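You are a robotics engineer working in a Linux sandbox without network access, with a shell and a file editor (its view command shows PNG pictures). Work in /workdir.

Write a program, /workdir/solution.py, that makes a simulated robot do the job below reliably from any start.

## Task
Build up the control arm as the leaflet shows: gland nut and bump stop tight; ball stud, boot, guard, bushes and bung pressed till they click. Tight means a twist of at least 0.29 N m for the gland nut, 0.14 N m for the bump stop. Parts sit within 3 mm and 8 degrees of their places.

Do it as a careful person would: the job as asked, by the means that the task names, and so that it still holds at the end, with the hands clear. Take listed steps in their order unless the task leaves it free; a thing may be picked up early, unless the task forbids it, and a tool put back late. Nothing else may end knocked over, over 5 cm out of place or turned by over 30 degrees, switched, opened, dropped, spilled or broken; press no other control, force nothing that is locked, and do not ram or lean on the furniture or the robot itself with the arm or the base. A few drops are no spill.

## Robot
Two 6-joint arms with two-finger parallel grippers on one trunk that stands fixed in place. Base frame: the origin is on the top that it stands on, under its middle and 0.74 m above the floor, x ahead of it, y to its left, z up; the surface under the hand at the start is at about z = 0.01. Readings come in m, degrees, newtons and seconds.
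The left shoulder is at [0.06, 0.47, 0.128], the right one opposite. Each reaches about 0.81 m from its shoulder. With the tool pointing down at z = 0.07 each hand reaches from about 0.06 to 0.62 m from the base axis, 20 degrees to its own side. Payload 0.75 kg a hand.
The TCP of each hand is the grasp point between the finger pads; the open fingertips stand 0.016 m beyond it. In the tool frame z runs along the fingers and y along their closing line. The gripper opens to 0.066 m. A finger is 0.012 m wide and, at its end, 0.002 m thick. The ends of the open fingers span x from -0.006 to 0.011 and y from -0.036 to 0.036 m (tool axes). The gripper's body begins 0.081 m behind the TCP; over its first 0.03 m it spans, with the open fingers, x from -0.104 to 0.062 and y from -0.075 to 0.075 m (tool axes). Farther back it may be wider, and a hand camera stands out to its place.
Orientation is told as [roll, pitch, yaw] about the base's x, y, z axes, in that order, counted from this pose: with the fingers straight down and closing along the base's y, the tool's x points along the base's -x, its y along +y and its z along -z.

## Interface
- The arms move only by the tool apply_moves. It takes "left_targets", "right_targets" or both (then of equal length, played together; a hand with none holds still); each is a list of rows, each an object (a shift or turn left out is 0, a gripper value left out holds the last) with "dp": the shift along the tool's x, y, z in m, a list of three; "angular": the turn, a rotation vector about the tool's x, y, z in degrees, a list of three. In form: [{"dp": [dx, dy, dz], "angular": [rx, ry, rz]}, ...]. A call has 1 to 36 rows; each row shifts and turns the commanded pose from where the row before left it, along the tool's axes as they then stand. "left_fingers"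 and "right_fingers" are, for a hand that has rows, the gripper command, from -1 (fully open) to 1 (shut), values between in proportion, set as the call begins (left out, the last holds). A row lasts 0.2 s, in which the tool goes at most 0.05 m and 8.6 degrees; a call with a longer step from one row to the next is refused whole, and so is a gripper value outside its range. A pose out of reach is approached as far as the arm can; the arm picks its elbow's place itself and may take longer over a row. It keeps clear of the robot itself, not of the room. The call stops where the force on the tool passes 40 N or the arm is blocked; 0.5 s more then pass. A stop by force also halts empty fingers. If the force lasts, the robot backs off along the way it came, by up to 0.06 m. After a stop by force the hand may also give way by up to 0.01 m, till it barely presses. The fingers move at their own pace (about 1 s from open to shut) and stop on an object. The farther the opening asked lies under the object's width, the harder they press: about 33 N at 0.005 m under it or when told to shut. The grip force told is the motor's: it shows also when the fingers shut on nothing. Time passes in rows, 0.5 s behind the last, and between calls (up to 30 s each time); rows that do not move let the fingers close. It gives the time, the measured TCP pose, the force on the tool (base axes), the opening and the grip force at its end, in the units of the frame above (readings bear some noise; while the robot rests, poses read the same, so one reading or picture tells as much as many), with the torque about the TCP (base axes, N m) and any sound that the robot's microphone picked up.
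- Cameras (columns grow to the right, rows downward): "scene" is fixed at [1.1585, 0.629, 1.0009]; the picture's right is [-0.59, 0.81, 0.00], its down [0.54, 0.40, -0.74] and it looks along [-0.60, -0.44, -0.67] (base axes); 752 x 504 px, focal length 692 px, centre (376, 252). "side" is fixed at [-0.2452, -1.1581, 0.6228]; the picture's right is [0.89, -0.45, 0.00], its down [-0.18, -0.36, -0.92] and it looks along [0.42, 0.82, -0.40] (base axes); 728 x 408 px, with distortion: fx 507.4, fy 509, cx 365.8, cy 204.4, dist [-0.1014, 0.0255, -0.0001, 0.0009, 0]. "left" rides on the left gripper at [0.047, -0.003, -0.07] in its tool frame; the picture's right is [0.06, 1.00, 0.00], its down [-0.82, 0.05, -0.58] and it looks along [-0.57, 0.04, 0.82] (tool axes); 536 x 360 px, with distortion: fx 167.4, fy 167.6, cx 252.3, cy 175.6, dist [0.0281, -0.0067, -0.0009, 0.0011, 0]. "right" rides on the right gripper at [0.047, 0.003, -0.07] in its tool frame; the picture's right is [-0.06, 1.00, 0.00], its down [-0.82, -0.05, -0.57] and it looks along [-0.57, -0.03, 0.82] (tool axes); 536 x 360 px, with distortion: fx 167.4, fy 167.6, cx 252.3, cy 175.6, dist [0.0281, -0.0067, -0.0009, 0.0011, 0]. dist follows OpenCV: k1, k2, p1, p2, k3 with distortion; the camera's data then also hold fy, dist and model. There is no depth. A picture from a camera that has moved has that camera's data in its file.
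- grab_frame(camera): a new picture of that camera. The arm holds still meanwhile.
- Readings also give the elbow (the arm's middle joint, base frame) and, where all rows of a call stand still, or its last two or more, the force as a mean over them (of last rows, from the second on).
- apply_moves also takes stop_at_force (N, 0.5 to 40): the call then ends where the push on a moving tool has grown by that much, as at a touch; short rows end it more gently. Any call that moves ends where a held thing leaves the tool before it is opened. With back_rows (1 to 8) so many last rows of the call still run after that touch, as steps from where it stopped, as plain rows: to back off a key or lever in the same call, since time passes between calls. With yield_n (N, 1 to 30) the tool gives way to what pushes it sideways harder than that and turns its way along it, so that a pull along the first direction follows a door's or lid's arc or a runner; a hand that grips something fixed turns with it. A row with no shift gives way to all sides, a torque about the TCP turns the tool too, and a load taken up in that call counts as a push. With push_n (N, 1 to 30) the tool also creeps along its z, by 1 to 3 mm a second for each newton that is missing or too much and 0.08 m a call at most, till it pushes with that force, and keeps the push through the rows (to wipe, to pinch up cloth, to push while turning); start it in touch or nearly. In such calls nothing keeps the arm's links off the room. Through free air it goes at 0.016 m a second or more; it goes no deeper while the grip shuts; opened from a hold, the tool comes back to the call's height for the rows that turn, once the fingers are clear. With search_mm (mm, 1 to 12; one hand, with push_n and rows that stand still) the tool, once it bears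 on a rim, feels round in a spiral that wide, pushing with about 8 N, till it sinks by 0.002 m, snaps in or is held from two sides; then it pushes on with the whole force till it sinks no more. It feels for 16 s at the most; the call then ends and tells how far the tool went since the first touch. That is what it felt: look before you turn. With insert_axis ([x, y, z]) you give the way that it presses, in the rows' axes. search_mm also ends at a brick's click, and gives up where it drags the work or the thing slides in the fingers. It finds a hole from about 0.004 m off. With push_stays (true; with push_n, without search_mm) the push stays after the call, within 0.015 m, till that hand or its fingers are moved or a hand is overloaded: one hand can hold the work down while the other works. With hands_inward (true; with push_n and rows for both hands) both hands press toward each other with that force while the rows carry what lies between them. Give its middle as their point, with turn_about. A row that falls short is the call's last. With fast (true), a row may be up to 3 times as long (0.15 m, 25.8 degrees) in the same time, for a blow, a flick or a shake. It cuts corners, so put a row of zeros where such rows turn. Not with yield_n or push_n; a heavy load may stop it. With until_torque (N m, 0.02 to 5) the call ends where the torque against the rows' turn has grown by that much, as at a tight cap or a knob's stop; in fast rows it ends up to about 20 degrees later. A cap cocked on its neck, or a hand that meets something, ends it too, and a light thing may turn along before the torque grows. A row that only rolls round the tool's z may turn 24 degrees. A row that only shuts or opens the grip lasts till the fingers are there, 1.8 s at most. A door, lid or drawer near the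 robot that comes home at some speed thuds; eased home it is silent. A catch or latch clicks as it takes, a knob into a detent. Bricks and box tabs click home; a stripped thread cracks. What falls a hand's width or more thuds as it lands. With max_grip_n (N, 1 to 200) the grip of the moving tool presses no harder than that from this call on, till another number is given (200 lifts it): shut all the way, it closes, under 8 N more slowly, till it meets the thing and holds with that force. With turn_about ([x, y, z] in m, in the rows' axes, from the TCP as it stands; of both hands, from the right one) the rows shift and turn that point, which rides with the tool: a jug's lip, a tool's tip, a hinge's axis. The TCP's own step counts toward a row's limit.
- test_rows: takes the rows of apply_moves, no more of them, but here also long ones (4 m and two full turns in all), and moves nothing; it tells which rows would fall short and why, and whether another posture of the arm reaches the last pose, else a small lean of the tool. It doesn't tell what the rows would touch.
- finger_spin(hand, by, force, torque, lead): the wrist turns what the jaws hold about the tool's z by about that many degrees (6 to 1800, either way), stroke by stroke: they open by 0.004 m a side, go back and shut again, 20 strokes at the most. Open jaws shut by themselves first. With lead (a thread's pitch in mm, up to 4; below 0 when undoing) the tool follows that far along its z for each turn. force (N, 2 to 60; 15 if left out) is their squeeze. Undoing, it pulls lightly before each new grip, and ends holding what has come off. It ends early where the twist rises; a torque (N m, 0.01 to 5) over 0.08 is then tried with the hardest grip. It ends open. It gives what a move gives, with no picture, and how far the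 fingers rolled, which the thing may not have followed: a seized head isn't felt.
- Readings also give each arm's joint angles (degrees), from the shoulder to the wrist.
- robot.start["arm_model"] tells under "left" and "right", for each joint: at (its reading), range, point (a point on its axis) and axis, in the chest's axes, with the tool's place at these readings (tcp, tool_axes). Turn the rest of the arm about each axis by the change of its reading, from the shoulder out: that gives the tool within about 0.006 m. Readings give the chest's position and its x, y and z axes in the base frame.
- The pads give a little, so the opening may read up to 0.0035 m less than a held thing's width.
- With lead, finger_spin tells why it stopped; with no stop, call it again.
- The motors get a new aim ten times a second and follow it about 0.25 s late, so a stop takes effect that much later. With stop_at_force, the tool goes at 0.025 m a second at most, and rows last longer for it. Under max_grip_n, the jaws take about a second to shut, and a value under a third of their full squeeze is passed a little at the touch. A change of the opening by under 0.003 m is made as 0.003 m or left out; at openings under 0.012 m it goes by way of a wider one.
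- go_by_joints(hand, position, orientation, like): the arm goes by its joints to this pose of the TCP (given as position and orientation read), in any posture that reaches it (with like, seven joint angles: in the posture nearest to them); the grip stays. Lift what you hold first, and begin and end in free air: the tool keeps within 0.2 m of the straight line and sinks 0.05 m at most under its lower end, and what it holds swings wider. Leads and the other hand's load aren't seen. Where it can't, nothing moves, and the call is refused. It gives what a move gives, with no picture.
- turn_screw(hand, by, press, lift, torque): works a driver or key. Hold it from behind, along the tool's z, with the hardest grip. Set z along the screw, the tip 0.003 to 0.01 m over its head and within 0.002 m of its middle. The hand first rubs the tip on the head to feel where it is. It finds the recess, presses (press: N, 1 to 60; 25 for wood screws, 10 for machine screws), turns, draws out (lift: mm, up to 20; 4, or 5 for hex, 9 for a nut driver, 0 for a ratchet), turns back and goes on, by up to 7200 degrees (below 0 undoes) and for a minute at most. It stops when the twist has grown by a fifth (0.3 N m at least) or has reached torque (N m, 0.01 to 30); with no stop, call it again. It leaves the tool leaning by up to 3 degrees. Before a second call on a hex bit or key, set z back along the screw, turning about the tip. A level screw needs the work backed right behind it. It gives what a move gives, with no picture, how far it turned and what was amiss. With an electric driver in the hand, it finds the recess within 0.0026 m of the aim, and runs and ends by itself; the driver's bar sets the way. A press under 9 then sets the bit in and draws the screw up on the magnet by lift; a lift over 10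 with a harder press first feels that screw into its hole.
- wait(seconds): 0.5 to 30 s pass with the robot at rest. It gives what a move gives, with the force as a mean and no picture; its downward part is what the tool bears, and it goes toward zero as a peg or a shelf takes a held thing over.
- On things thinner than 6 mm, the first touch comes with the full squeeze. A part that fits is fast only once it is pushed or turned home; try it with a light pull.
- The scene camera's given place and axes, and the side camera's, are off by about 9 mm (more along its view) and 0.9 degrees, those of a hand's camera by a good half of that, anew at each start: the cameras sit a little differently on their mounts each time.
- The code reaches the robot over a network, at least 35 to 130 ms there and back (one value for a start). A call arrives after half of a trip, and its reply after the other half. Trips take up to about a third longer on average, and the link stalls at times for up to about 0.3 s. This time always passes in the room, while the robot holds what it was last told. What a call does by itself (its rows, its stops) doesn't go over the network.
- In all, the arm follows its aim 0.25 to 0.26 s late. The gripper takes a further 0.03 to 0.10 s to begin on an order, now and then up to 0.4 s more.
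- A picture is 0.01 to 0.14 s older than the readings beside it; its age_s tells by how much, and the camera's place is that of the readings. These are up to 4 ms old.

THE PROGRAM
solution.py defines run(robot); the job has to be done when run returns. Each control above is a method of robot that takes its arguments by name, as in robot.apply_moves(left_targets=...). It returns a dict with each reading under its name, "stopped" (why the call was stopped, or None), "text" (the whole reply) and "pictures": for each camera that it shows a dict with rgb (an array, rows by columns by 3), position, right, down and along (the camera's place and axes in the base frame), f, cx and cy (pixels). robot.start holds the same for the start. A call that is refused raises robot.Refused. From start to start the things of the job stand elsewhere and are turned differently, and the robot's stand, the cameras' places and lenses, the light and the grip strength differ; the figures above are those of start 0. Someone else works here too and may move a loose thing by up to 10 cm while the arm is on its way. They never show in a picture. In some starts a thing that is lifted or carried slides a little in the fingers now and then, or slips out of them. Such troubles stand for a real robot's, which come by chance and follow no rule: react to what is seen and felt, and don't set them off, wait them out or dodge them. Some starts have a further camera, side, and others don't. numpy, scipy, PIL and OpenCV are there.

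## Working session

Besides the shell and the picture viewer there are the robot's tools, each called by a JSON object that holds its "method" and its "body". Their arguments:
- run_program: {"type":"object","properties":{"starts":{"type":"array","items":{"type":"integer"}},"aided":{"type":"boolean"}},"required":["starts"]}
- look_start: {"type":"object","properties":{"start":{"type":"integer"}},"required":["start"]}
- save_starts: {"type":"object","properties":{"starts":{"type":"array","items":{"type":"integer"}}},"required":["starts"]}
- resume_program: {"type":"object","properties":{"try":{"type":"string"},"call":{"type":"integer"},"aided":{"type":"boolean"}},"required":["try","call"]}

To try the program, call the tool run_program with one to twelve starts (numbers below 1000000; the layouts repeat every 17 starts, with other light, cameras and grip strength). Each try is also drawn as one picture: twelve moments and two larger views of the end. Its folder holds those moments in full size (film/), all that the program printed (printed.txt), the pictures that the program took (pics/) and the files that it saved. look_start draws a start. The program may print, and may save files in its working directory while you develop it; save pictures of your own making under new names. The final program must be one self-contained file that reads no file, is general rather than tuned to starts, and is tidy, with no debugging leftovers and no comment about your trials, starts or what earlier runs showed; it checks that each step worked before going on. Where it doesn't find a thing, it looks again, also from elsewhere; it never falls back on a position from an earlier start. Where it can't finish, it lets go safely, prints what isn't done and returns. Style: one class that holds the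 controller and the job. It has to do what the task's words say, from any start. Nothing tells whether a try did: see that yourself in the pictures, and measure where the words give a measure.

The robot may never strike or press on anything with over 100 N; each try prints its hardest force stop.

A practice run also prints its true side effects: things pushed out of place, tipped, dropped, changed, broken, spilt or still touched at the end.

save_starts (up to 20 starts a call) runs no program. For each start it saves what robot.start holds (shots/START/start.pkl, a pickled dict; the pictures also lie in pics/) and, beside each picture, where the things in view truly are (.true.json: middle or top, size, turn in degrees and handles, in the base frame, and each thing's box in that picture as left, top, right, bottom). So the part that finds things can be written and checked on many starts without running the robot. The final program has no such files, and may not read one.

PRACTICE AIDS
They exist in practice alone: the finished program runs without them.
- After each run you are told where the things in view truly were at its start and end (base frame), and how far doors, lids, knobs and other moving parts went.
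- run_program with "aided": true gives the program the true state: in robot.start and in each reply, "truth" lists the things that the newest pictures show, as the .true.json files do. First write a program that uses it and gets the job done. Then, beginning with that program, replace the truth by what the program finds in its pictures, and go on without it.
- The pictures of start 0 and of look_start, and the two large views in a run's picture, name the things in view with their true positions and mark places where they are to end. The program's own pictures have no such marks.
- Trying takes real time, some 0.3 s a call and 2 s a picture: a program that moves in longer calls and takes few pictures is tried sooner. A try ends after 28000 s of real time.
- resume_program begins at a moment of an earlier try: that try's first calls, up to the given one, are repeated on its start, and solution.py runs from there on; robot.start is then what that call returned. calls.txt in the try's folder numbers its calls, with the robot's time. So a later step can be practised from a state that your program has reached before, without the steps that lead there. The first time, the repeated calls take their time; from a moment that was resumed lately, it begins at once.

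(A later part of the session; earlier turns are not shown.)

View /workdir/tmp/sc0.png

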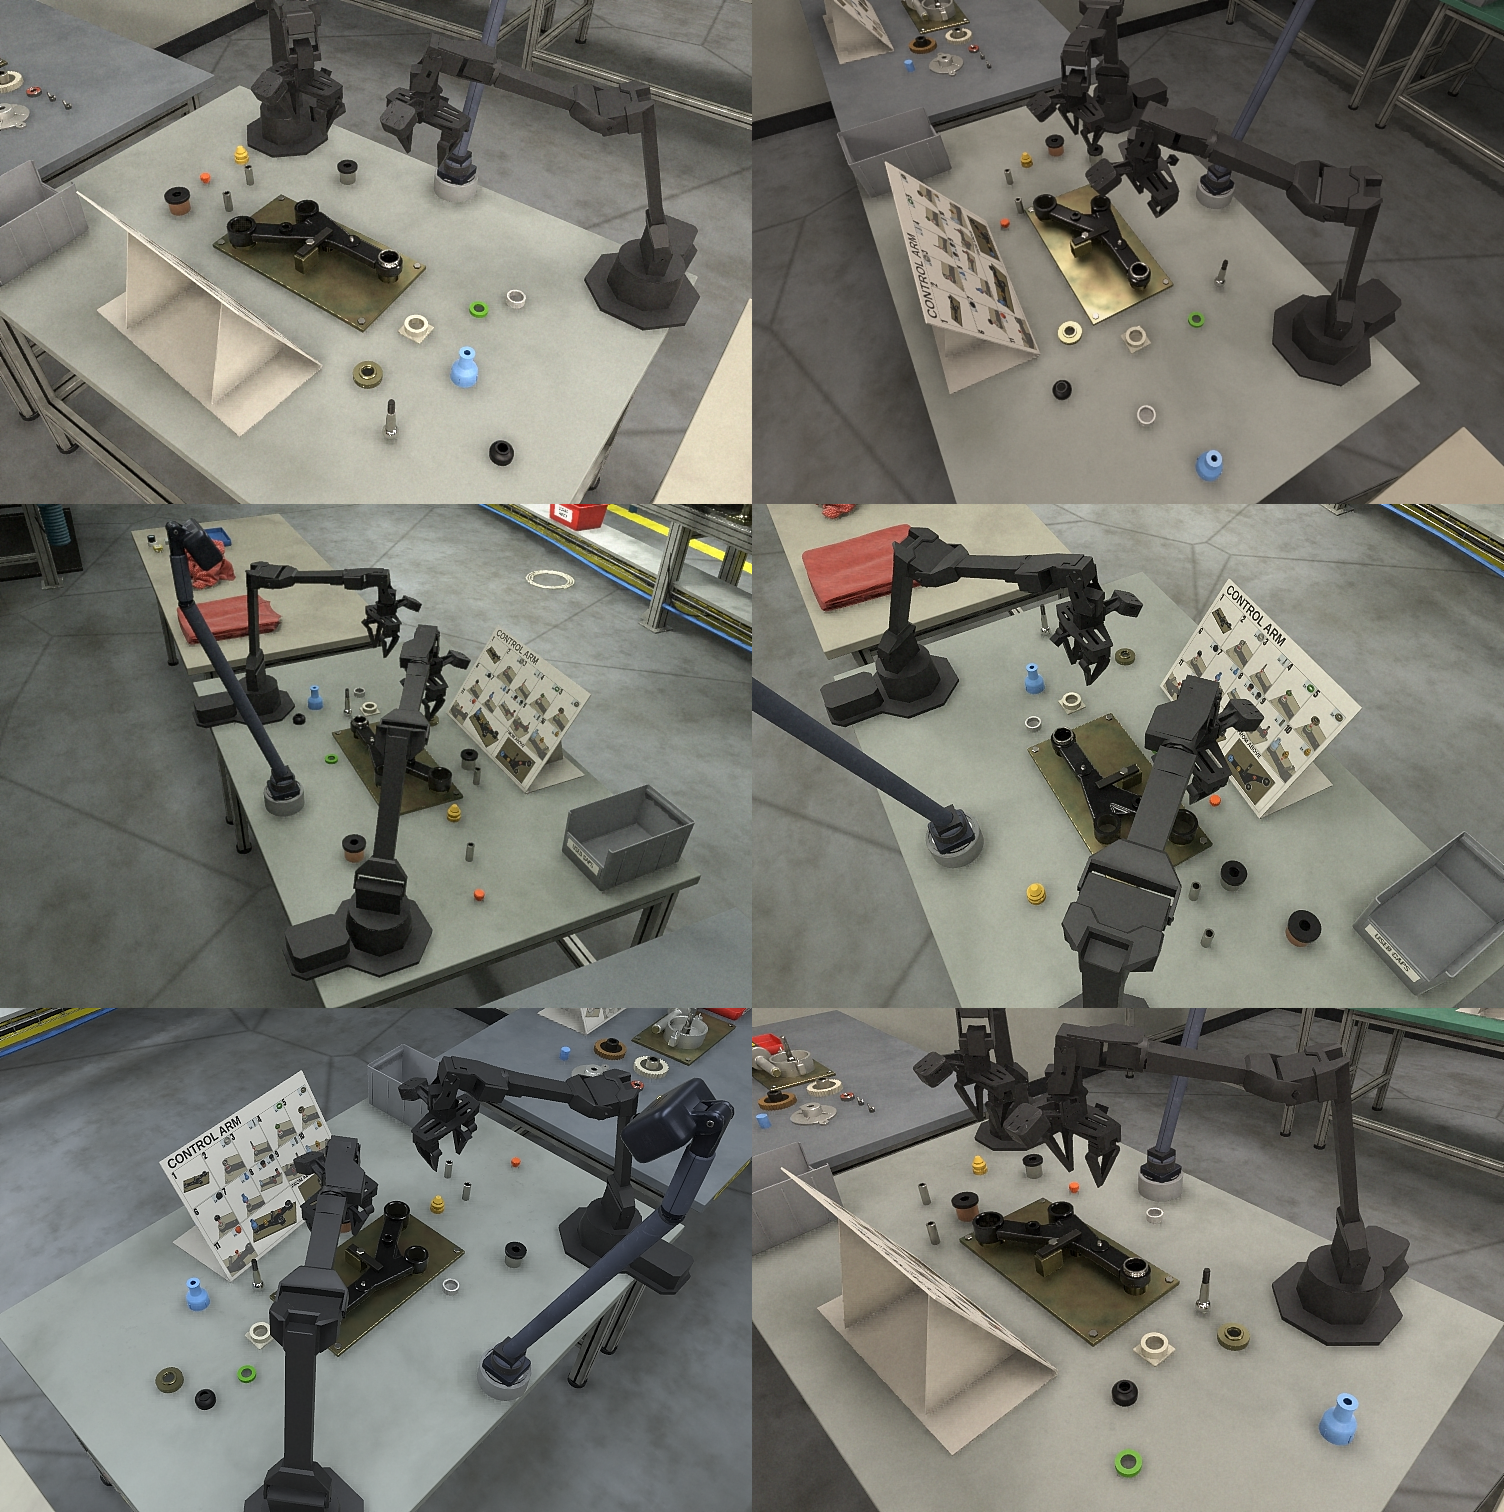

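View /workdir/tmp/sc1.png

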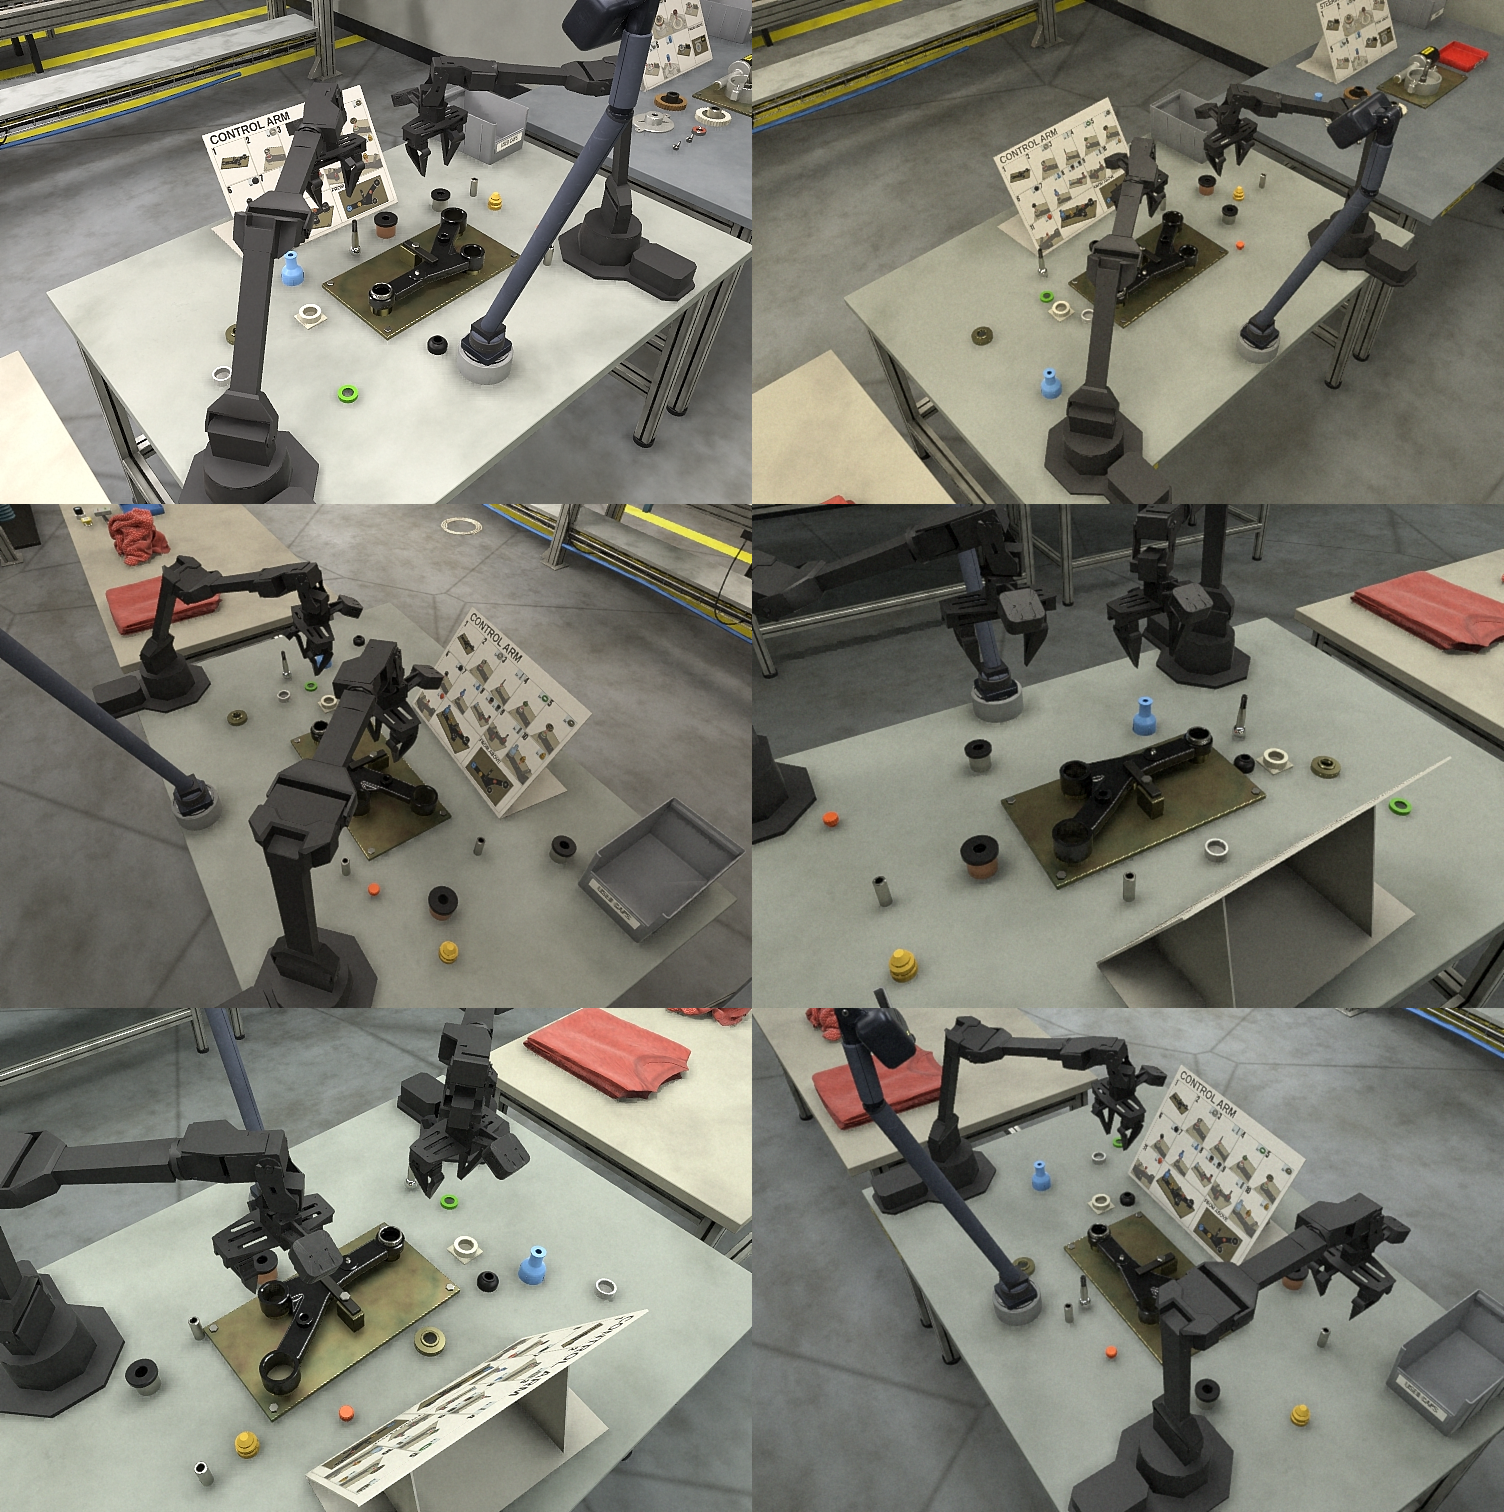

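View /workdir/tmp/sc2.png

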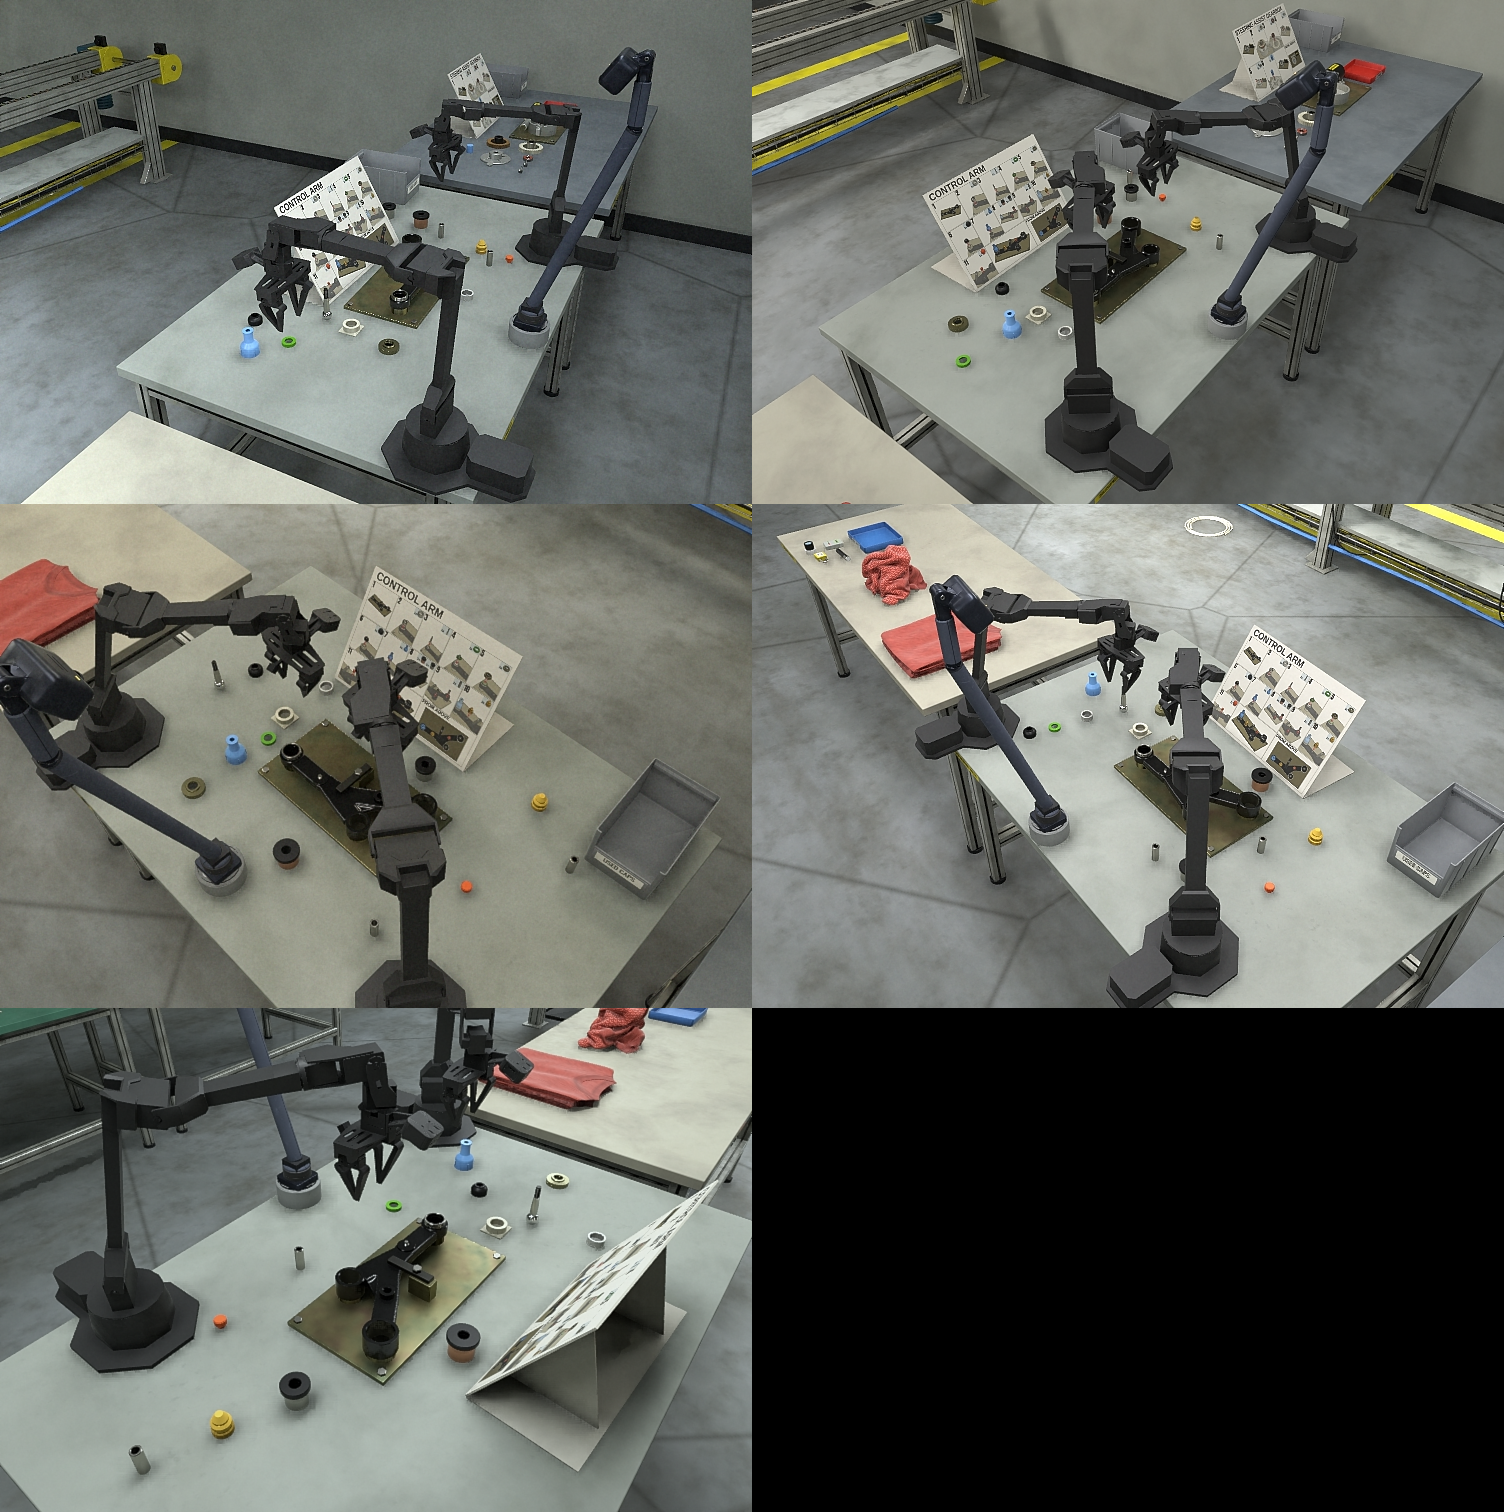

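```bash
cd /workdir; python3 -c "
import json,glob
import numpy as np
from collections import defaultdict
allp=defaultdict(list)
for s in range(17):
    T={}
    for f in glob.glob(f'shots/{s}/pics/*.true.json'):
        for t in json.load(open(f))['things']:
            T[(t['name'],tuple(t.get('centre',t.get('top'))))]=t
    for (n,c),t in T.items():
        allp[n].append((s,c[0],c[1],t['yaw'],t['tilt'],tuple(t['size'])))
for n,l in allp.items():
    print(n,len(l),set(x[5] for x in l),set(x[4] for x in l))
    print('   ',' '.join(f'{x[0]}:({x[1]:.2f},{x[2]:.2f})' + (f'y{x[3]}' if n=='leaflet' else '') for x in l))
"; python3 -c "import matplotlib; print(matplotlib.__version__)"; pip list 2>/dev/null; which gcc g++ cc clang
```

```text
ball cup 17 {(0.036, 0.036, 0.017)} {0}
    0:(0.24,0.28) 1:(0.48,0.42) 2:(0.37,0.42) 3:(0.26,0.20) 4:(0.22,-0.10) 5:(0.09,0.07) 6:(0.28,0.39) 7:(0.35,0.23) 8:(0.32,0.26) 9:(0.54,0.14) 10:(0.54,0.35) 11:(0.40,0.32) 12:(0.20,-0.10) 13:(0.31,0.28) 14:(0.50,0.21) 15:(0.33,0.32) 16:(0.60,0.26)
bearing ring 17 {(0.036, 0.036, 0.009)} {0}
    0:(0.30,0.24) 1:(0.27,0.30) 2:(0.17,0.13) 3:(0.47,0.00) 4:(0.36,0.35) 5:(0.54,0.43) 6:(0.11,0.24) 7:(0.48,0.27) 8:(0.41,0.27) 9:(0.61,0.48) 10:(0.20,0.29) 11:(0.49,0.35) 12:(0.53,0.29) 13:(0.45,0.50) 14:(0.29,0.20) 15:(0.23,0.33) 16:(0.20,0.10)
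bush sleeve 34 {(0.018, 0.018, 0.048)} {0}
    0:(0.37,-0.37) 0:(0.27,-0.40) 1:(0.47,-0.33) 1:(0.49,-0.21) 2:(0.49,-0.11) 2:(0.34,-0.35) 3:(0.30,-0.40) 3:(0.34,-0.32) 4:(0.38,-0.35) 4:(0.47,-0.38) 5:(0.46,-0.19) 5:(0.40,-0.33) 6:(0.12,-0.34) 6:(0.42,-0.42) 7:(0.39,-0.51) 7:(0.53,-0.21) 8:(0.21,-0.30) 8:(0.47,-0.40) 9:(0.38,-0.33) 9:(0.54,-0.02) 10:(0.17,-0.27) 10:(0.40,-0.37) 11:(0.46,-0.43) 11:(0.07,-0.09) 12:(0.40,-0.40) 12:(0.20,-0.30) 13:(0.63,-0.40) 13:(0.20,-0.27) 14:(0.13,-0.31) 14:(0.51,-0.51) 15:(0.38,-0.36) 15:(0.16,-0.23) 16:(0.30,-0.63) 16:(0.17,-0.18)
ball stud 17 {(0.028, 0.028, 0.093)} {0}
    0:(0.63,0.26) 1:(0.17,0.24) 2:(0.29,0.32) 3:(0.42,0.48) 4:(0.52,0.19) 5:(0.24,0.32) 6:(0.42,-0.03) 7:(0.56,0.22) 8:(0.36,0.34) 9:(0.31,0.37) 10:(0.12,0.26) 11:(0.12,-0.07) 12:(0.50,0.15) 13:(0.18,0.35) 14:(0.32,0.41) 15:(0.43,0.28) 16:(0.46,0.24)
gland nut 17 {(0.052, 0.052, 0.017)} {0}
    0:(0.56,0.16) 1:(0.53,0.19) 2:(0.51,0.20) 3:(0.56,0.30) 4:(0.46,0.46) 5:(0.26,0.40) 6:(0.36,0.31) 7:(0.48,0.46) 8:(0.18,0.25) 9:(0.47,0.44) 10:(0.42,0.03) 11:(0.06,0.09) 12:(0.29,0.20) 13:(0.56,0.42) 14:(0.09,0.21) 15:(0.53,0.21) 16:(0.44,0.42)
joint boot 17 {(0.039, 0.039, 0.023)} {0}
    0:(0.55,0.43) 1:(0.60,0.29) 2:(0.15,0.35) 3:(0.46,0.37) 4:(0.37,0.44) 5:(0.46,0.35) 6:(0.09,0.03) 7:(0.54,0.05) 8:(0.63,0.39) 9:(0.39,0.32) 10:(0.40,0.20) 11:(0.38,0.15) 12:(0.66,0.25) 13:(0.57,0.26) 14:(0.41,0.39) 15:(0.15,0.35) 16:(0.31,0.27)
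stud guard 17 {(0.046, 0.046, 0.066)} {0}
    0:(0.45,0.30) 1:(0.43,0.56) 2:(0.22,0.41) 3:(0.31,0.32) 4:(0.58,0.31) 5:(0.29,0.60) 6:(0.44,0.12) 7:(0.24,0.44) 8:(0.49,0.34) 9:(0.20,0.22) 10:(0.43,0.28) 11:(0.23,0.32) 12:(0.59,0.36) 13:(0.43,0.35) 14:(0.21,0.21) 15:(0.42,0.41) 16:(0.22,0.35)
small arm bush 17 {(0.048, 0.048, 0.044)} {0}
    0:(0.12,-0.22) 1:(0.22,-0.29) 2:(0.51,-0.04) 3:(0.41,-0.33) 4:(0.17,-0.26) 5:(0.16,-0.26) 6:(0.44,-0.31) 7:(0.36,-0.31) 8:(0.61,-0.50) 9:(0.15,-0.10) 10:(0.20,-0.37) 11:(0.19,-0.40) 12:(0.61,-0.46) 13:(0.57,-0.33) 14:(0.48,-0.13) 15:(0.18,-0.32) 16:(0.39,-0.41)
large arm bush 17 {(0.056, 0.056, 0.044)} {0}
    0:(0.43,-0.46) 1:(0.30,-0.39) 2:(0.10,-0.24) 3:(0.46,-0.47) 4:(0.53,-0.07) 5:(0.36,-0.22) 6:(0.44,-0.14) 7:(0.50,-0.37) 8:(0.33,-0.47) 9:(0.38,-0.18) 10:(0.13,-0.11) 11:(0.53,-0.27) 12:(0.49,-0.45) 13:(0.56,-0.17) 14:(0.12,-0.07) 15:(0.54,-0.20) 16:(0.54,-0.17)
bump stop 17 {(0.034, 0.034, 0.04)} {0}
    0:(0.21,-0.48) 1:(0.40,-0.38) 2:(0.37,-0.21) 3:(0.09,-0.17) 4:(0.41,-0.27) 5:(0.24,-0.36) 6:(0.35,-0.42) 7:(0.41,-0.41) 8:(0.29,-0.54) 9:(0.50,-0.33) 10:(0.39,-0.30) 11:(0.31,-0.53) 12:(0.25,-0.37) 13:(0.31,-0.32) 14:(0.59,-0.37) 15:(0.51,-0.42) 16:(0.34,-0.52)
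drain bung 17 {(0.023, 0.023, 0.02)} {0}
    0:(0.33,-0.49) 1:(0.54,-0.18) 2:(0.30,-0.47) 3:(0.49,-0.18) 4:(0.37,-0.54) 5:(0.14,-0.13) 6:(0.20,-0.42) 7:(0.26,-0.24) 8:(0.24,-0.37) 9:(0.18,-0.36) 10:(0.44,-0.16) 11:(0.10,-0.21) 12:(0.15,-0.34) 13:(0.48,-0.38) 14:(0.32,-0.38) 15:(0.31,-0.46) 16:(0.18,-0.38)
leaflet 16 {(0.42, 0.193, 0.265)} {0}
    0:(0.66,-0.13)y-95.0 1:(0.69,-0.01)y-94.0 2:(0.68,0.01)y-89.0 3:(0.66,-0.05)y-94.0 4:(0.69,0.03)y-84.0 5:(0.61,0.04)y-88.0 6:(0.62,-0.04)y-92.0 7:(0.71,-0.02)y-87.0 8:(0.69,-0.17)y-96.0 9:(0.70,0.10)y-86.0 10:(0.59,-0.06)y-95.0 11:(0.53,0.02)y-90.0 12:(0.61,-0.10)y-93.0 14:(0.64,0.02)y-90.0 15:(0.70,-0.10)y-94.0 16:(0.70,-0.04)y-93.0
parts bin 1 {(0.15, 0.235, 0.125)} {0}
    11:(0.61,-0.63)Traceback (most recent call last):
  File "<string>", line 1, in <module>
    import matplotlib; print(matplotlib.__version__)
    ^^^^^^^^^^^^^^^^^
ModuleNotFoundError: No module named 'matplotlib'
which: no gcc in (/usr/local/sbin:/usr/local/bin:/usr/sbin:/usr/bin:/sbin:/bin)
which: no g++ in (/usr/local/sbin:/usr/local/bin:/usr/sbin:/usr/bin:/sbin:/bin)
which: no cc in (/usr/local/sbin:/usr/local/bin:/usr/sbin:/usr/bin:/sbin:/bin)
which: no clang in (/usr/local/sbin:/usr/local/bin:/usr/sbin:/usr/bin:/sbin:/bin)
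```

```bash
cd /workdir; cat > solution.py <<'EOF'
import numpy as np, pickle
from scipy.spatial.transform import Rotation as Rot
from PIL import Image
R0=np.diag([-1.,1,-1])
def rot(o): return Rot.from_euler('xyz',o,degrees=True).as_matrix()@R0
def ori(R): return Rot.from_matrix(R@R0.T).as_euler('xyz',degrees=True)
def run(robot):
    print(rot(robot.start['left_orientation']).T, robot.start['arm_model']['left']['tool_axes'])
    print(robot.start.get('truth'))
    print([x for x in dir(robot) if not x.startswith('_')])
    robot.go_by_joints(hand='left',position=[0.3,0.35,0.25],orientation=[0,0,0])
    k=0
    # leaflet plane: centre (0.663,-0.132), leaning back
    n=np.array([-np.cos(np.radians(33)),0,np.sin(np.radians(33))]); up=np.array([n[2],0,-n[0]])
    Rz=Rot.from_euler('z',-5,degrees=True).as_matrix()
    n=Rz@n; up=Rz@up; lf=Rz@np.array([0,1.,0])
    c=np.array([0.663,-0.132,0.133])
    for v in [0.10,0.02,-0.06]:
        for u in [-0.16,-0.08,0,0.08,0.16]:
            p=c+up*(v+0.02)+lf*u+n*0.055
            try:
                r=robot.go_by_joints(hand='right',position=p.tolist(),orientation=[0,-45,-5])
            except robot.Refused as e:
                print('refused',e); continue
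            if k==0: print(r['text'])
            g=robot.grab_frame(camera='right')
            if k==0: print(g['text'],g.keys())
            Image.fromarray(g['pictures']['right']['rgb'][::-1,::-1]).save(f'leaf{k}.png'); k+=1
EOF
```

```text
(no output)
```

{"method": "run_program", "body": {"starts": [0], "aided": true}}

```text
start 0: the program ran to its end; ended at 16 s after 23 calls; force stops 0; side effects: none; picture: runs/002_start0/film.png
truly, at the start (base frame, m): ball cup middle [0.239, 0.285, 0.009], turned 42.0 degrees; bearing ring middle [0.302, 0.24, 0.005], turned -110.0 degrees; bush sleeve middle [0.369, -0.367, 0.024], turned -130.0 degrees; bush sleeve middle [0.27, -0.398, 0.024], turned 164.0 degrees; ball stud middle [0.627, 0.263, 0.047], turned 116.0 degrees; gland nut middle [0.555, 0.162, 0.009], turned 138.0 degrees; joint boot middle [0.552, 0.426, 0.012], turned -136.0 degrees; stud guard middle [0.453, 0.298, 0.033], turned 168.0 degrees; small arm bush middle [0.123, -0.222, 0.022], turned 38.0 degrees; large arm bush middle [0.434, -0.456, 0.022], turned -137.0 degrees; bump stop middle [0.215, -0.48, 0.02], turned 30.0 degrees; drain bung middle [0.328, -0.486, 0.01], turned -18.0 degrees; leaflet middle [0.663, -0.132, 0.133], turned -95.0 degrees
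truly, at the end (base frame, m): ball cup middle [0.239, 0.285, 0.009], turned 42.0 degrees; bearing ring middle [0.302, 0.24, 0.005], turned -110.0 degrees; bush sleeve middle [0.369, -0.367, 0.024], turned -130.0 degrees; bush sleeve middle [0.27, -0.398, 0.024], turned 164.0 degrees; ball stud middle [0.627, 0.263, 0.047], turned 116.0 degrees; gland nut middle [0.555, 0.162, 0.009], turned 138.0 degrees; joint boot middle [0.552, 0.426, 0.012], turned -136.0 degrees; stud guard middle [0.453, 0.298, 0.033], turned 168.0 degrees; small arm bush middle [0.123, -0.222, 0.022], turned 38.0 degrees; large arm bush middle [0.434, -0.456, 0.022], turned -137.0 degrees; bump stop middle [0.215, -0.48, 0.02], turned 30.0 degrees; drain bung middle [0.328, -0.486, 0.01], turned -18.0 degrees; leaflet middle [0.675, -0.161, 0.133], turned -95.0 degrees
.018, 0.018, 0.048], 'yaw': 164.0, 'tilt': 0, 'foot_top_z': [0.0, 0.048]}, {'name': 'ball stud', 'centre': [0.627, 0.263, 0.047], 'size': [0.028, 0.028, 0.093], 'yaw': 116.0, 'tilt': 0, 'foot_top_z': [0.0, 0.093]}, {'name': 'gland nut', 'centre': [0.555, 0.162, 0.009], 'size': [0.052, 0.052, 0.017], 'yaw': 138.0, 'tilt': 0, 'foot_top_z': [0.0, 0.017]}, {'name': 'joint boot', 'centre': [0.552, 0.426, 0.012], 'size': [0.039, 0.039, 0.023], 'yaw': -136.0, 'tilt': 0, 'foot_top_z': [0.0, 0.023]}, {'name': 'stud guard', 'centre': [0.453, 0.298, 0.033], 'size': [0.046, 0.046, 0.066], 'yaw': 168.0, 'tilt': 0, 'foot_top_z': [0.0, 0.066]}, {'name': 'small arm bush', 'centre': [0.123, -0.222, 0.022], 'size': [0.048, 0.048, 0.044], 'yaw': 38.0, 'tilt': 0, 'foot_top_z': [0.0, 0.045]}, {'name': 'large arm bush', 'centre': [0.434, -0.456, 0.022], 'size': [0.056, 0.056, 0.044], 'yaw': -137.0, 'tilt': 0, 'foot_top_z': [0.0, 0.045]}, {'name': 'bump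 stop', 'centre': [0.215, -0.48, 0.02], 'size': [0.034, 0.034, 0.04], 'yaw': 30.0, 'tilt': 0, 'foot_top_z': [0.0, 0.04]}, {'name': 'drain bung', 'centre': [0.328, -0.486, 0.01], 'size': [0.023, 0.023, 0.02], 'yaw': -18.0, 'tilt': 0, 'foot_top_z': [0.0, 0.02]}, {'name': 'leaflet', 'centre': [0.663, -0.132, 0.133], 'size': [0.42, 0.193, 0.265], 'yaw': -95.0, 'tilt': 0, 'foot_top_z': [0.0, 0.265]}]
['Refused', 'start']
clock: 3.5
left_position: [0.3005, 0.3496, 0.2455]
left_orientation: [0.5, 0.9, 0.0]
left_ft_force: [1.2, -0.4, 0.6]
left_ft_torque: [0.02, 0.02, 0.01]
left_gripper_width: 0.0659
left_grasp_force: 0.1
left_joint angles: [26.6, -16.3, 0.0, 103.9, 0.0, 93.5, 26.6]
left_elbow: [0.036, 0.4819, 0.433]
right_position: [0.6672, -0.295, 0.2512]
right_orientation: [-0.4, -43.2, -5.2]
right_ft_force: [-5.3, -2.1, -2.7]
right_ft_torque: [0.02, 0.12, -0.06]
right_gripper_width: 0.0659
right_grasp_force: 0.2
right_joint angles: [21.8, 32.4, 0.0, 48.5, -21.2, 61.1, 31.0]
right_elbow: [0.256, -0.3909, 0.3489]
chest position: [-0.0003, -0.0001, 0.1279]
chest axes: [[1.0, 0.0, 0.0], [0.0, 1.0, 0.0], [0.0, 0.0, 1.0]]
taken dict_keys(['stopped', 'text', 'taken', 'truth', 'pictures'])
refused it found no way there; nothing moved
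refused it found no way there; nothing moved
refused it found no way there; nothing moved
refused it found no way there; nothing moved
refused it found no way there; nothing moved
refused it found no way there; nothing moved
refused it found no way there; nothing moved
refused it found no way there; nothing moved
```

```bash
cd /workdir; ls runs runs/002_start0 runs/002_start0/*/; cat runs/002_start0/calls.txt | cut -c1-250; head -c 900 runs/002_start0/printed.txt; python3 -c "
from PIL import Image
import glob
fs=sorted(glob.glob('runs/002_start0/leaf*.png'))
W=Image.new('RGB',(536*3,360*3))
for i,f in enumerate(fs): W.paste(Image.open(f),((i%3)*536,(i//3)*360))
W.save('tmp/a.png')
"
```

```text
runs:
002_start0

runs/002_start0:
calls.txt
film
film.png
leaf0.png
leaf1.png
leaf2.png
leaf3.png
leaf4.png
leaf5.png
leaf6.png
pics
printed.txt
solution.py

runs/002_start0/film/:
00_0s.png
01_0s.png
02_6s.png
03_6s.png
04_6s.png
05_6s.png
06_12s.png
07_12s.png
08_12s.png
09_12s.png
10_16s.png
11_16s.png

runs/002_start0/pics/:
000_left.json
000_left.png
000_right.json
000_right.png
000_scene.json
000_scene.png
000_side.json
000_side.png
003_right.json
003_right.png
010_right.json
010_right.png
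012_right.json
012_right.png
014_right.json
014_right.png
019_right.json
019_right.png
021_right.json
021_right.png
023_right.json
023_right.png
1 1.8 s go_by_joints
2 3.5 s go_by_joints
3 3.7 s grab_frame
4 6.1 s go_by_joints
5 6.2 s grab_frame
6 7.6 s go_by_joints
7 7.7 s grab_frame
8 9.4 s go_by_joints
9 9.5 s grab_frame
10 12.2 s go_by_joints
11 12.3 s grab_frame
12 13.6 s go_by_joints
13 13.7 s grab_frame
14 15.1 s go_by_joints
15 15.3 s grab_frame
[[-0.99996192  0.00523584  0.00698126]
 [ 0.00532086  0.99991122  0.0122167 ]
 [-0.00691668  0.01225338 -0.999901  ]] [[-1.0, 0.0048, 0.0069], [0.0049, 0.9999, 0.0129], [-0.0069, 0.013, -0.9999]]
[{'name': 'ball cup', 'centre': [0.239, 0.285, 0.009], 'size': [0.036, 0.036, 0.017], 'yaw': 42.0, 'tilt': 0, 'foot_top_z': [0.0, 0.017]}, {'name': 'bearing ring', 'centre': [0.302, 0.24, 0.005], 'size': [0.036, 0.036, 0.009], 'yaw': -110.0, 'tilt': 0, 'foot_top_z': [0.0, 0.009]}, {'name': 'bush sleeve', 'centre': [0.369, -0.367, 0.024], 'size': [0.018, 0.018, 0.048], 'yaw': -130.0, 'tilt': 0, 'foot_top_z': [0.0, 0.048]}, {'name': 'bush sleeve', 'centre': [0.27, -0.398, 0.024], 'size': [0.018, 0.018, 0.048], 'yaw': 164.0, 'tilt': 0, 'foot_top_z': [0.0, 0.048]}, {'name': 'ball stud', 'centre': [0.627, 0.263, 0.047], 'size': [0.028, 0.028, 0.093], 'yaw': 116.0, 'tilt': 0, 'foot_top_z': [0.0, 0.093
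```

View /workdir/runs/002_start0/film.png

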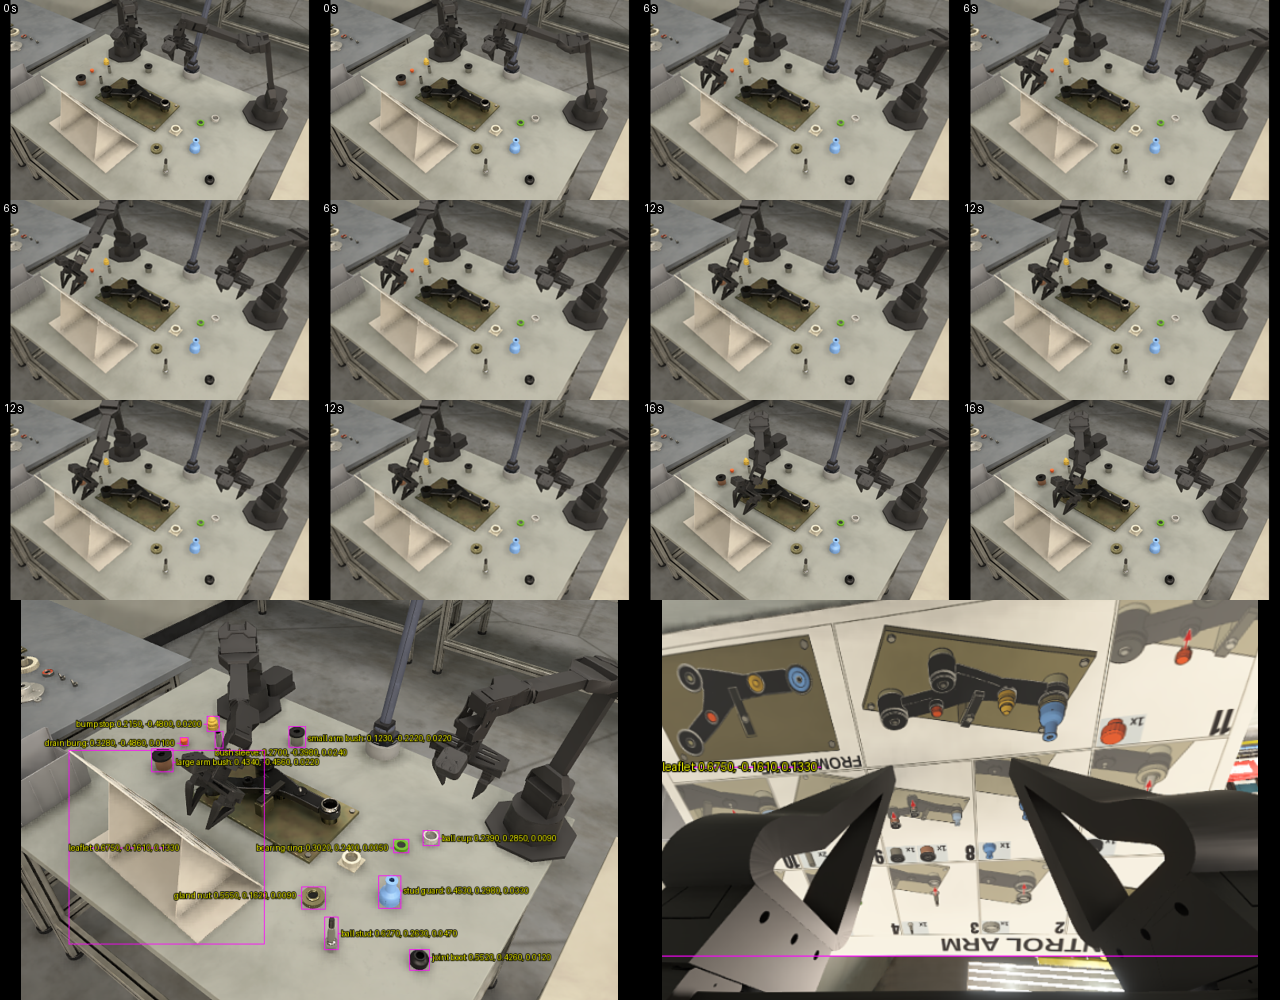

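View /workdir/tmp/a.png

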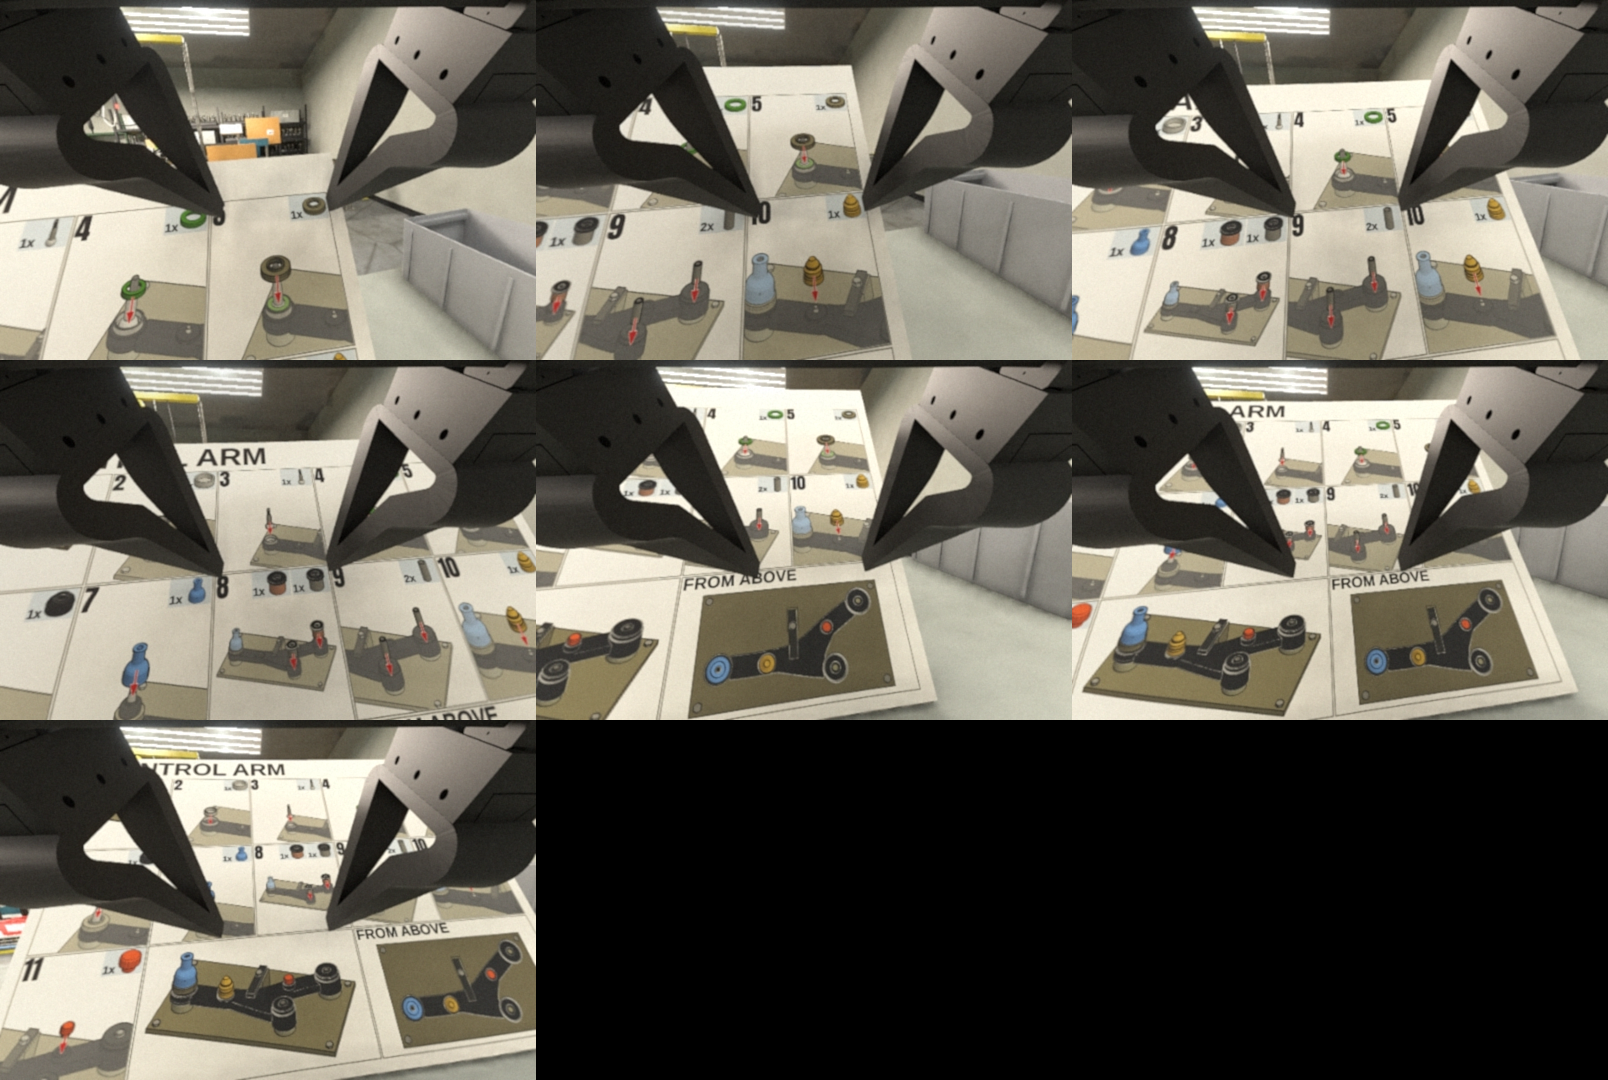

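```bash
cd /workdir; mkdir -p dev; cat > dev/base.py <<'EOF'
import numpy as np, pickle, time
from scipy.spatial.transform import Rotation as Rot
R0=np.diag([-1.,1,-1])
def rot(o): return Rot.from_euler('xyz',o,degrees=True).as_matrix()@R0
def ori(R): return Rot.from_matrix(R@R0.T).as_euler('xyz',degrees=True)
class Dev:
    def __init__(s,robot):
        s.robot=robot; s.last=robot.start; s.log=[]
        s.cmd={h:s.pose(h) for h in('left','right')}
        s.out=open('out.txt','w')
    def pr(s,*a): print(*a,file=s.out,flush=True)
    def pose(s,h): return np.array(s.last[h+'_position']),rot(s.last[h+'_orientation'])
    def call(s,name,**k):
        r=getattr(s.robot,name)(**k)
        if 'clock' in r: s.last=r
        s.log.append(dict(name=name,args=k,reply={a:b for a,b in r.items() if a!='pictures'},npics=list(r.get('pictures') or {})))
        return r
    def move(s,h,p,R=None,step=0.04,hold=0,**k):
        p0,Ra=s.cmd[h]; p=np.array(p,float)
        if R is None: R=Ra
        rv=Rot.from_matrix(Ra.T@R).as_rotvec()
        n=int(max(1,np.ceil(np.linalg.norm(p-p0)/step),np.ceil(np.degrees(np.linalg.norm(rv))/8)))
        rows=[]
        for i in range(n):
            Ri=Ra@Rot.from_rotvec(rv*i/n).as_matrix()
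            rows.append(dict(dp=(Ri.T@(p-p0)/n).tolist(),angular=np.degrees(rv/n).tolist()))
        rows+=[dict(dp=[0,0,0])]*hold
        if 'fingers' in k: k[h+'_fingers']=k.pop('fingers')
        for i in range(0,len(rows),36):
            r=s.call('apply_moves',**{h+'_targets':rows[i:i+36]},**k)
            if r['stopped']: s.pr('STOP',r['stopped']); break
        s.cmd[h]=(p,R); s.log[-1]['cmd']=(h,p,R)
        return r
    def err(s,h):
        p,R=s.pose(h); pc,Rc=s.cmd[h]
        return np.round((p-pc)*1000,1),np.round(np.degrees(Rot.from_matrix(R@Rc.T).as_rotvec()),1)
    def snap(s,cam,tag=''):
        r=s.robot.grab_frame(camera=cam)
        s.log.append(dict(name='pic',cam=cam,tag=tag,pic=r['pictures'][cam],state={a:b for a,b in s.last.items() if a not in('pictures','text','truth')},truth=r.get('truth')))
        return r['pictures'][cam]
    def save(s): pickle.dump(s.log,open('log.pkl','wb'))
def run(robot):
    d=Dev(robot)
    try: exp(d)
    finally: d.save()
EOF
cat > dev/e1.py <<'EOF'
def exp(d):
    t=time.time()
    d.move('right',[0.25,-0.4,0.22],rot([0,0,0]))
    d.pr(d.last['text'],d.log[-1]['npics'],time.time()-t)
    d.pr(d.err('right'))
    h='left'
    d.move(h,[0.33,0.05,0.15],rot([0,0,0])); d.pr(d.err(h))
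    for i in range(3):
        d.move(h,d.cmd[h][0]); d.pr('still',d.err(h),d.last['clock'])
    for ax in range(3):
      for sg in (1,-1):
        for i in range(8):
            p=d.cmd[h][0].copy(); p[ax]+=sg*0.002
            d.move(h,p); d.pr(ax,sg,d.err(h),d.last[h+'_position'],d.last[h+'_ft_force'],d.last[h+'_joint angles'])
    d.pr(time.time()-t)
    for p,o in [([0.33,0.05,0.2],[0,0,0]),([0.36,-0.05,0.2],[0,20,0]),([0.38,0.05,0.12],[0,0,0]),([0.38,0.06,0.08],[0,0,0]),([0.38,-0.02,0.09],[0,0,0]),([0.35,0.02,0.1],[0,0,-90]),([0.35,-0.08,0.12],[0,0,-90]),([0.36,-0.1,0.09],[0,0,-60]),([0.3,0.03,0.09],[0,-40,-30])]:
        d.move(h,p,rot(o)); d.pr(p,o,d.err(h)); d.snap(h)
    d.pr(time.time()-t)
EOF
cat dev/base.py dev/e1.py > solution.py
cat > dev/util.py <<'EOF'
import pickle,glob,numpy as np,cv2
from PIL import Image
def rundir(n): return sorted(glob.glob(f'/workdir/runs/{n:03d}_*'))[0]
def load(n): return pickle.load(open(rundir(n)+'/log.pkl','rb'))
def pics(n): return [e for e in load(n) if e['name']=='pic']
def sheet(ims,cols,fn='/workdir/tmp/a.png'):
    h=max(i.shape[0] for i in ims); w=max(i.shape[1] for i in ims)
    rows=(len(ims)+cols-1)//cols
    W=np.zeros((rows*h,cols*w,3),np.uint8)
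    for k,i in enumerate(ims):
        if i.ndim==2: i=np.dstack([i]*3)
        W[k//cols*h:k//cols*h+i.shape[0],k%cols*w:k%cols*w+i.shape[1]]=i
    Image.fromarray(W).save(fn)
EOF
```

```text
(no output)
```

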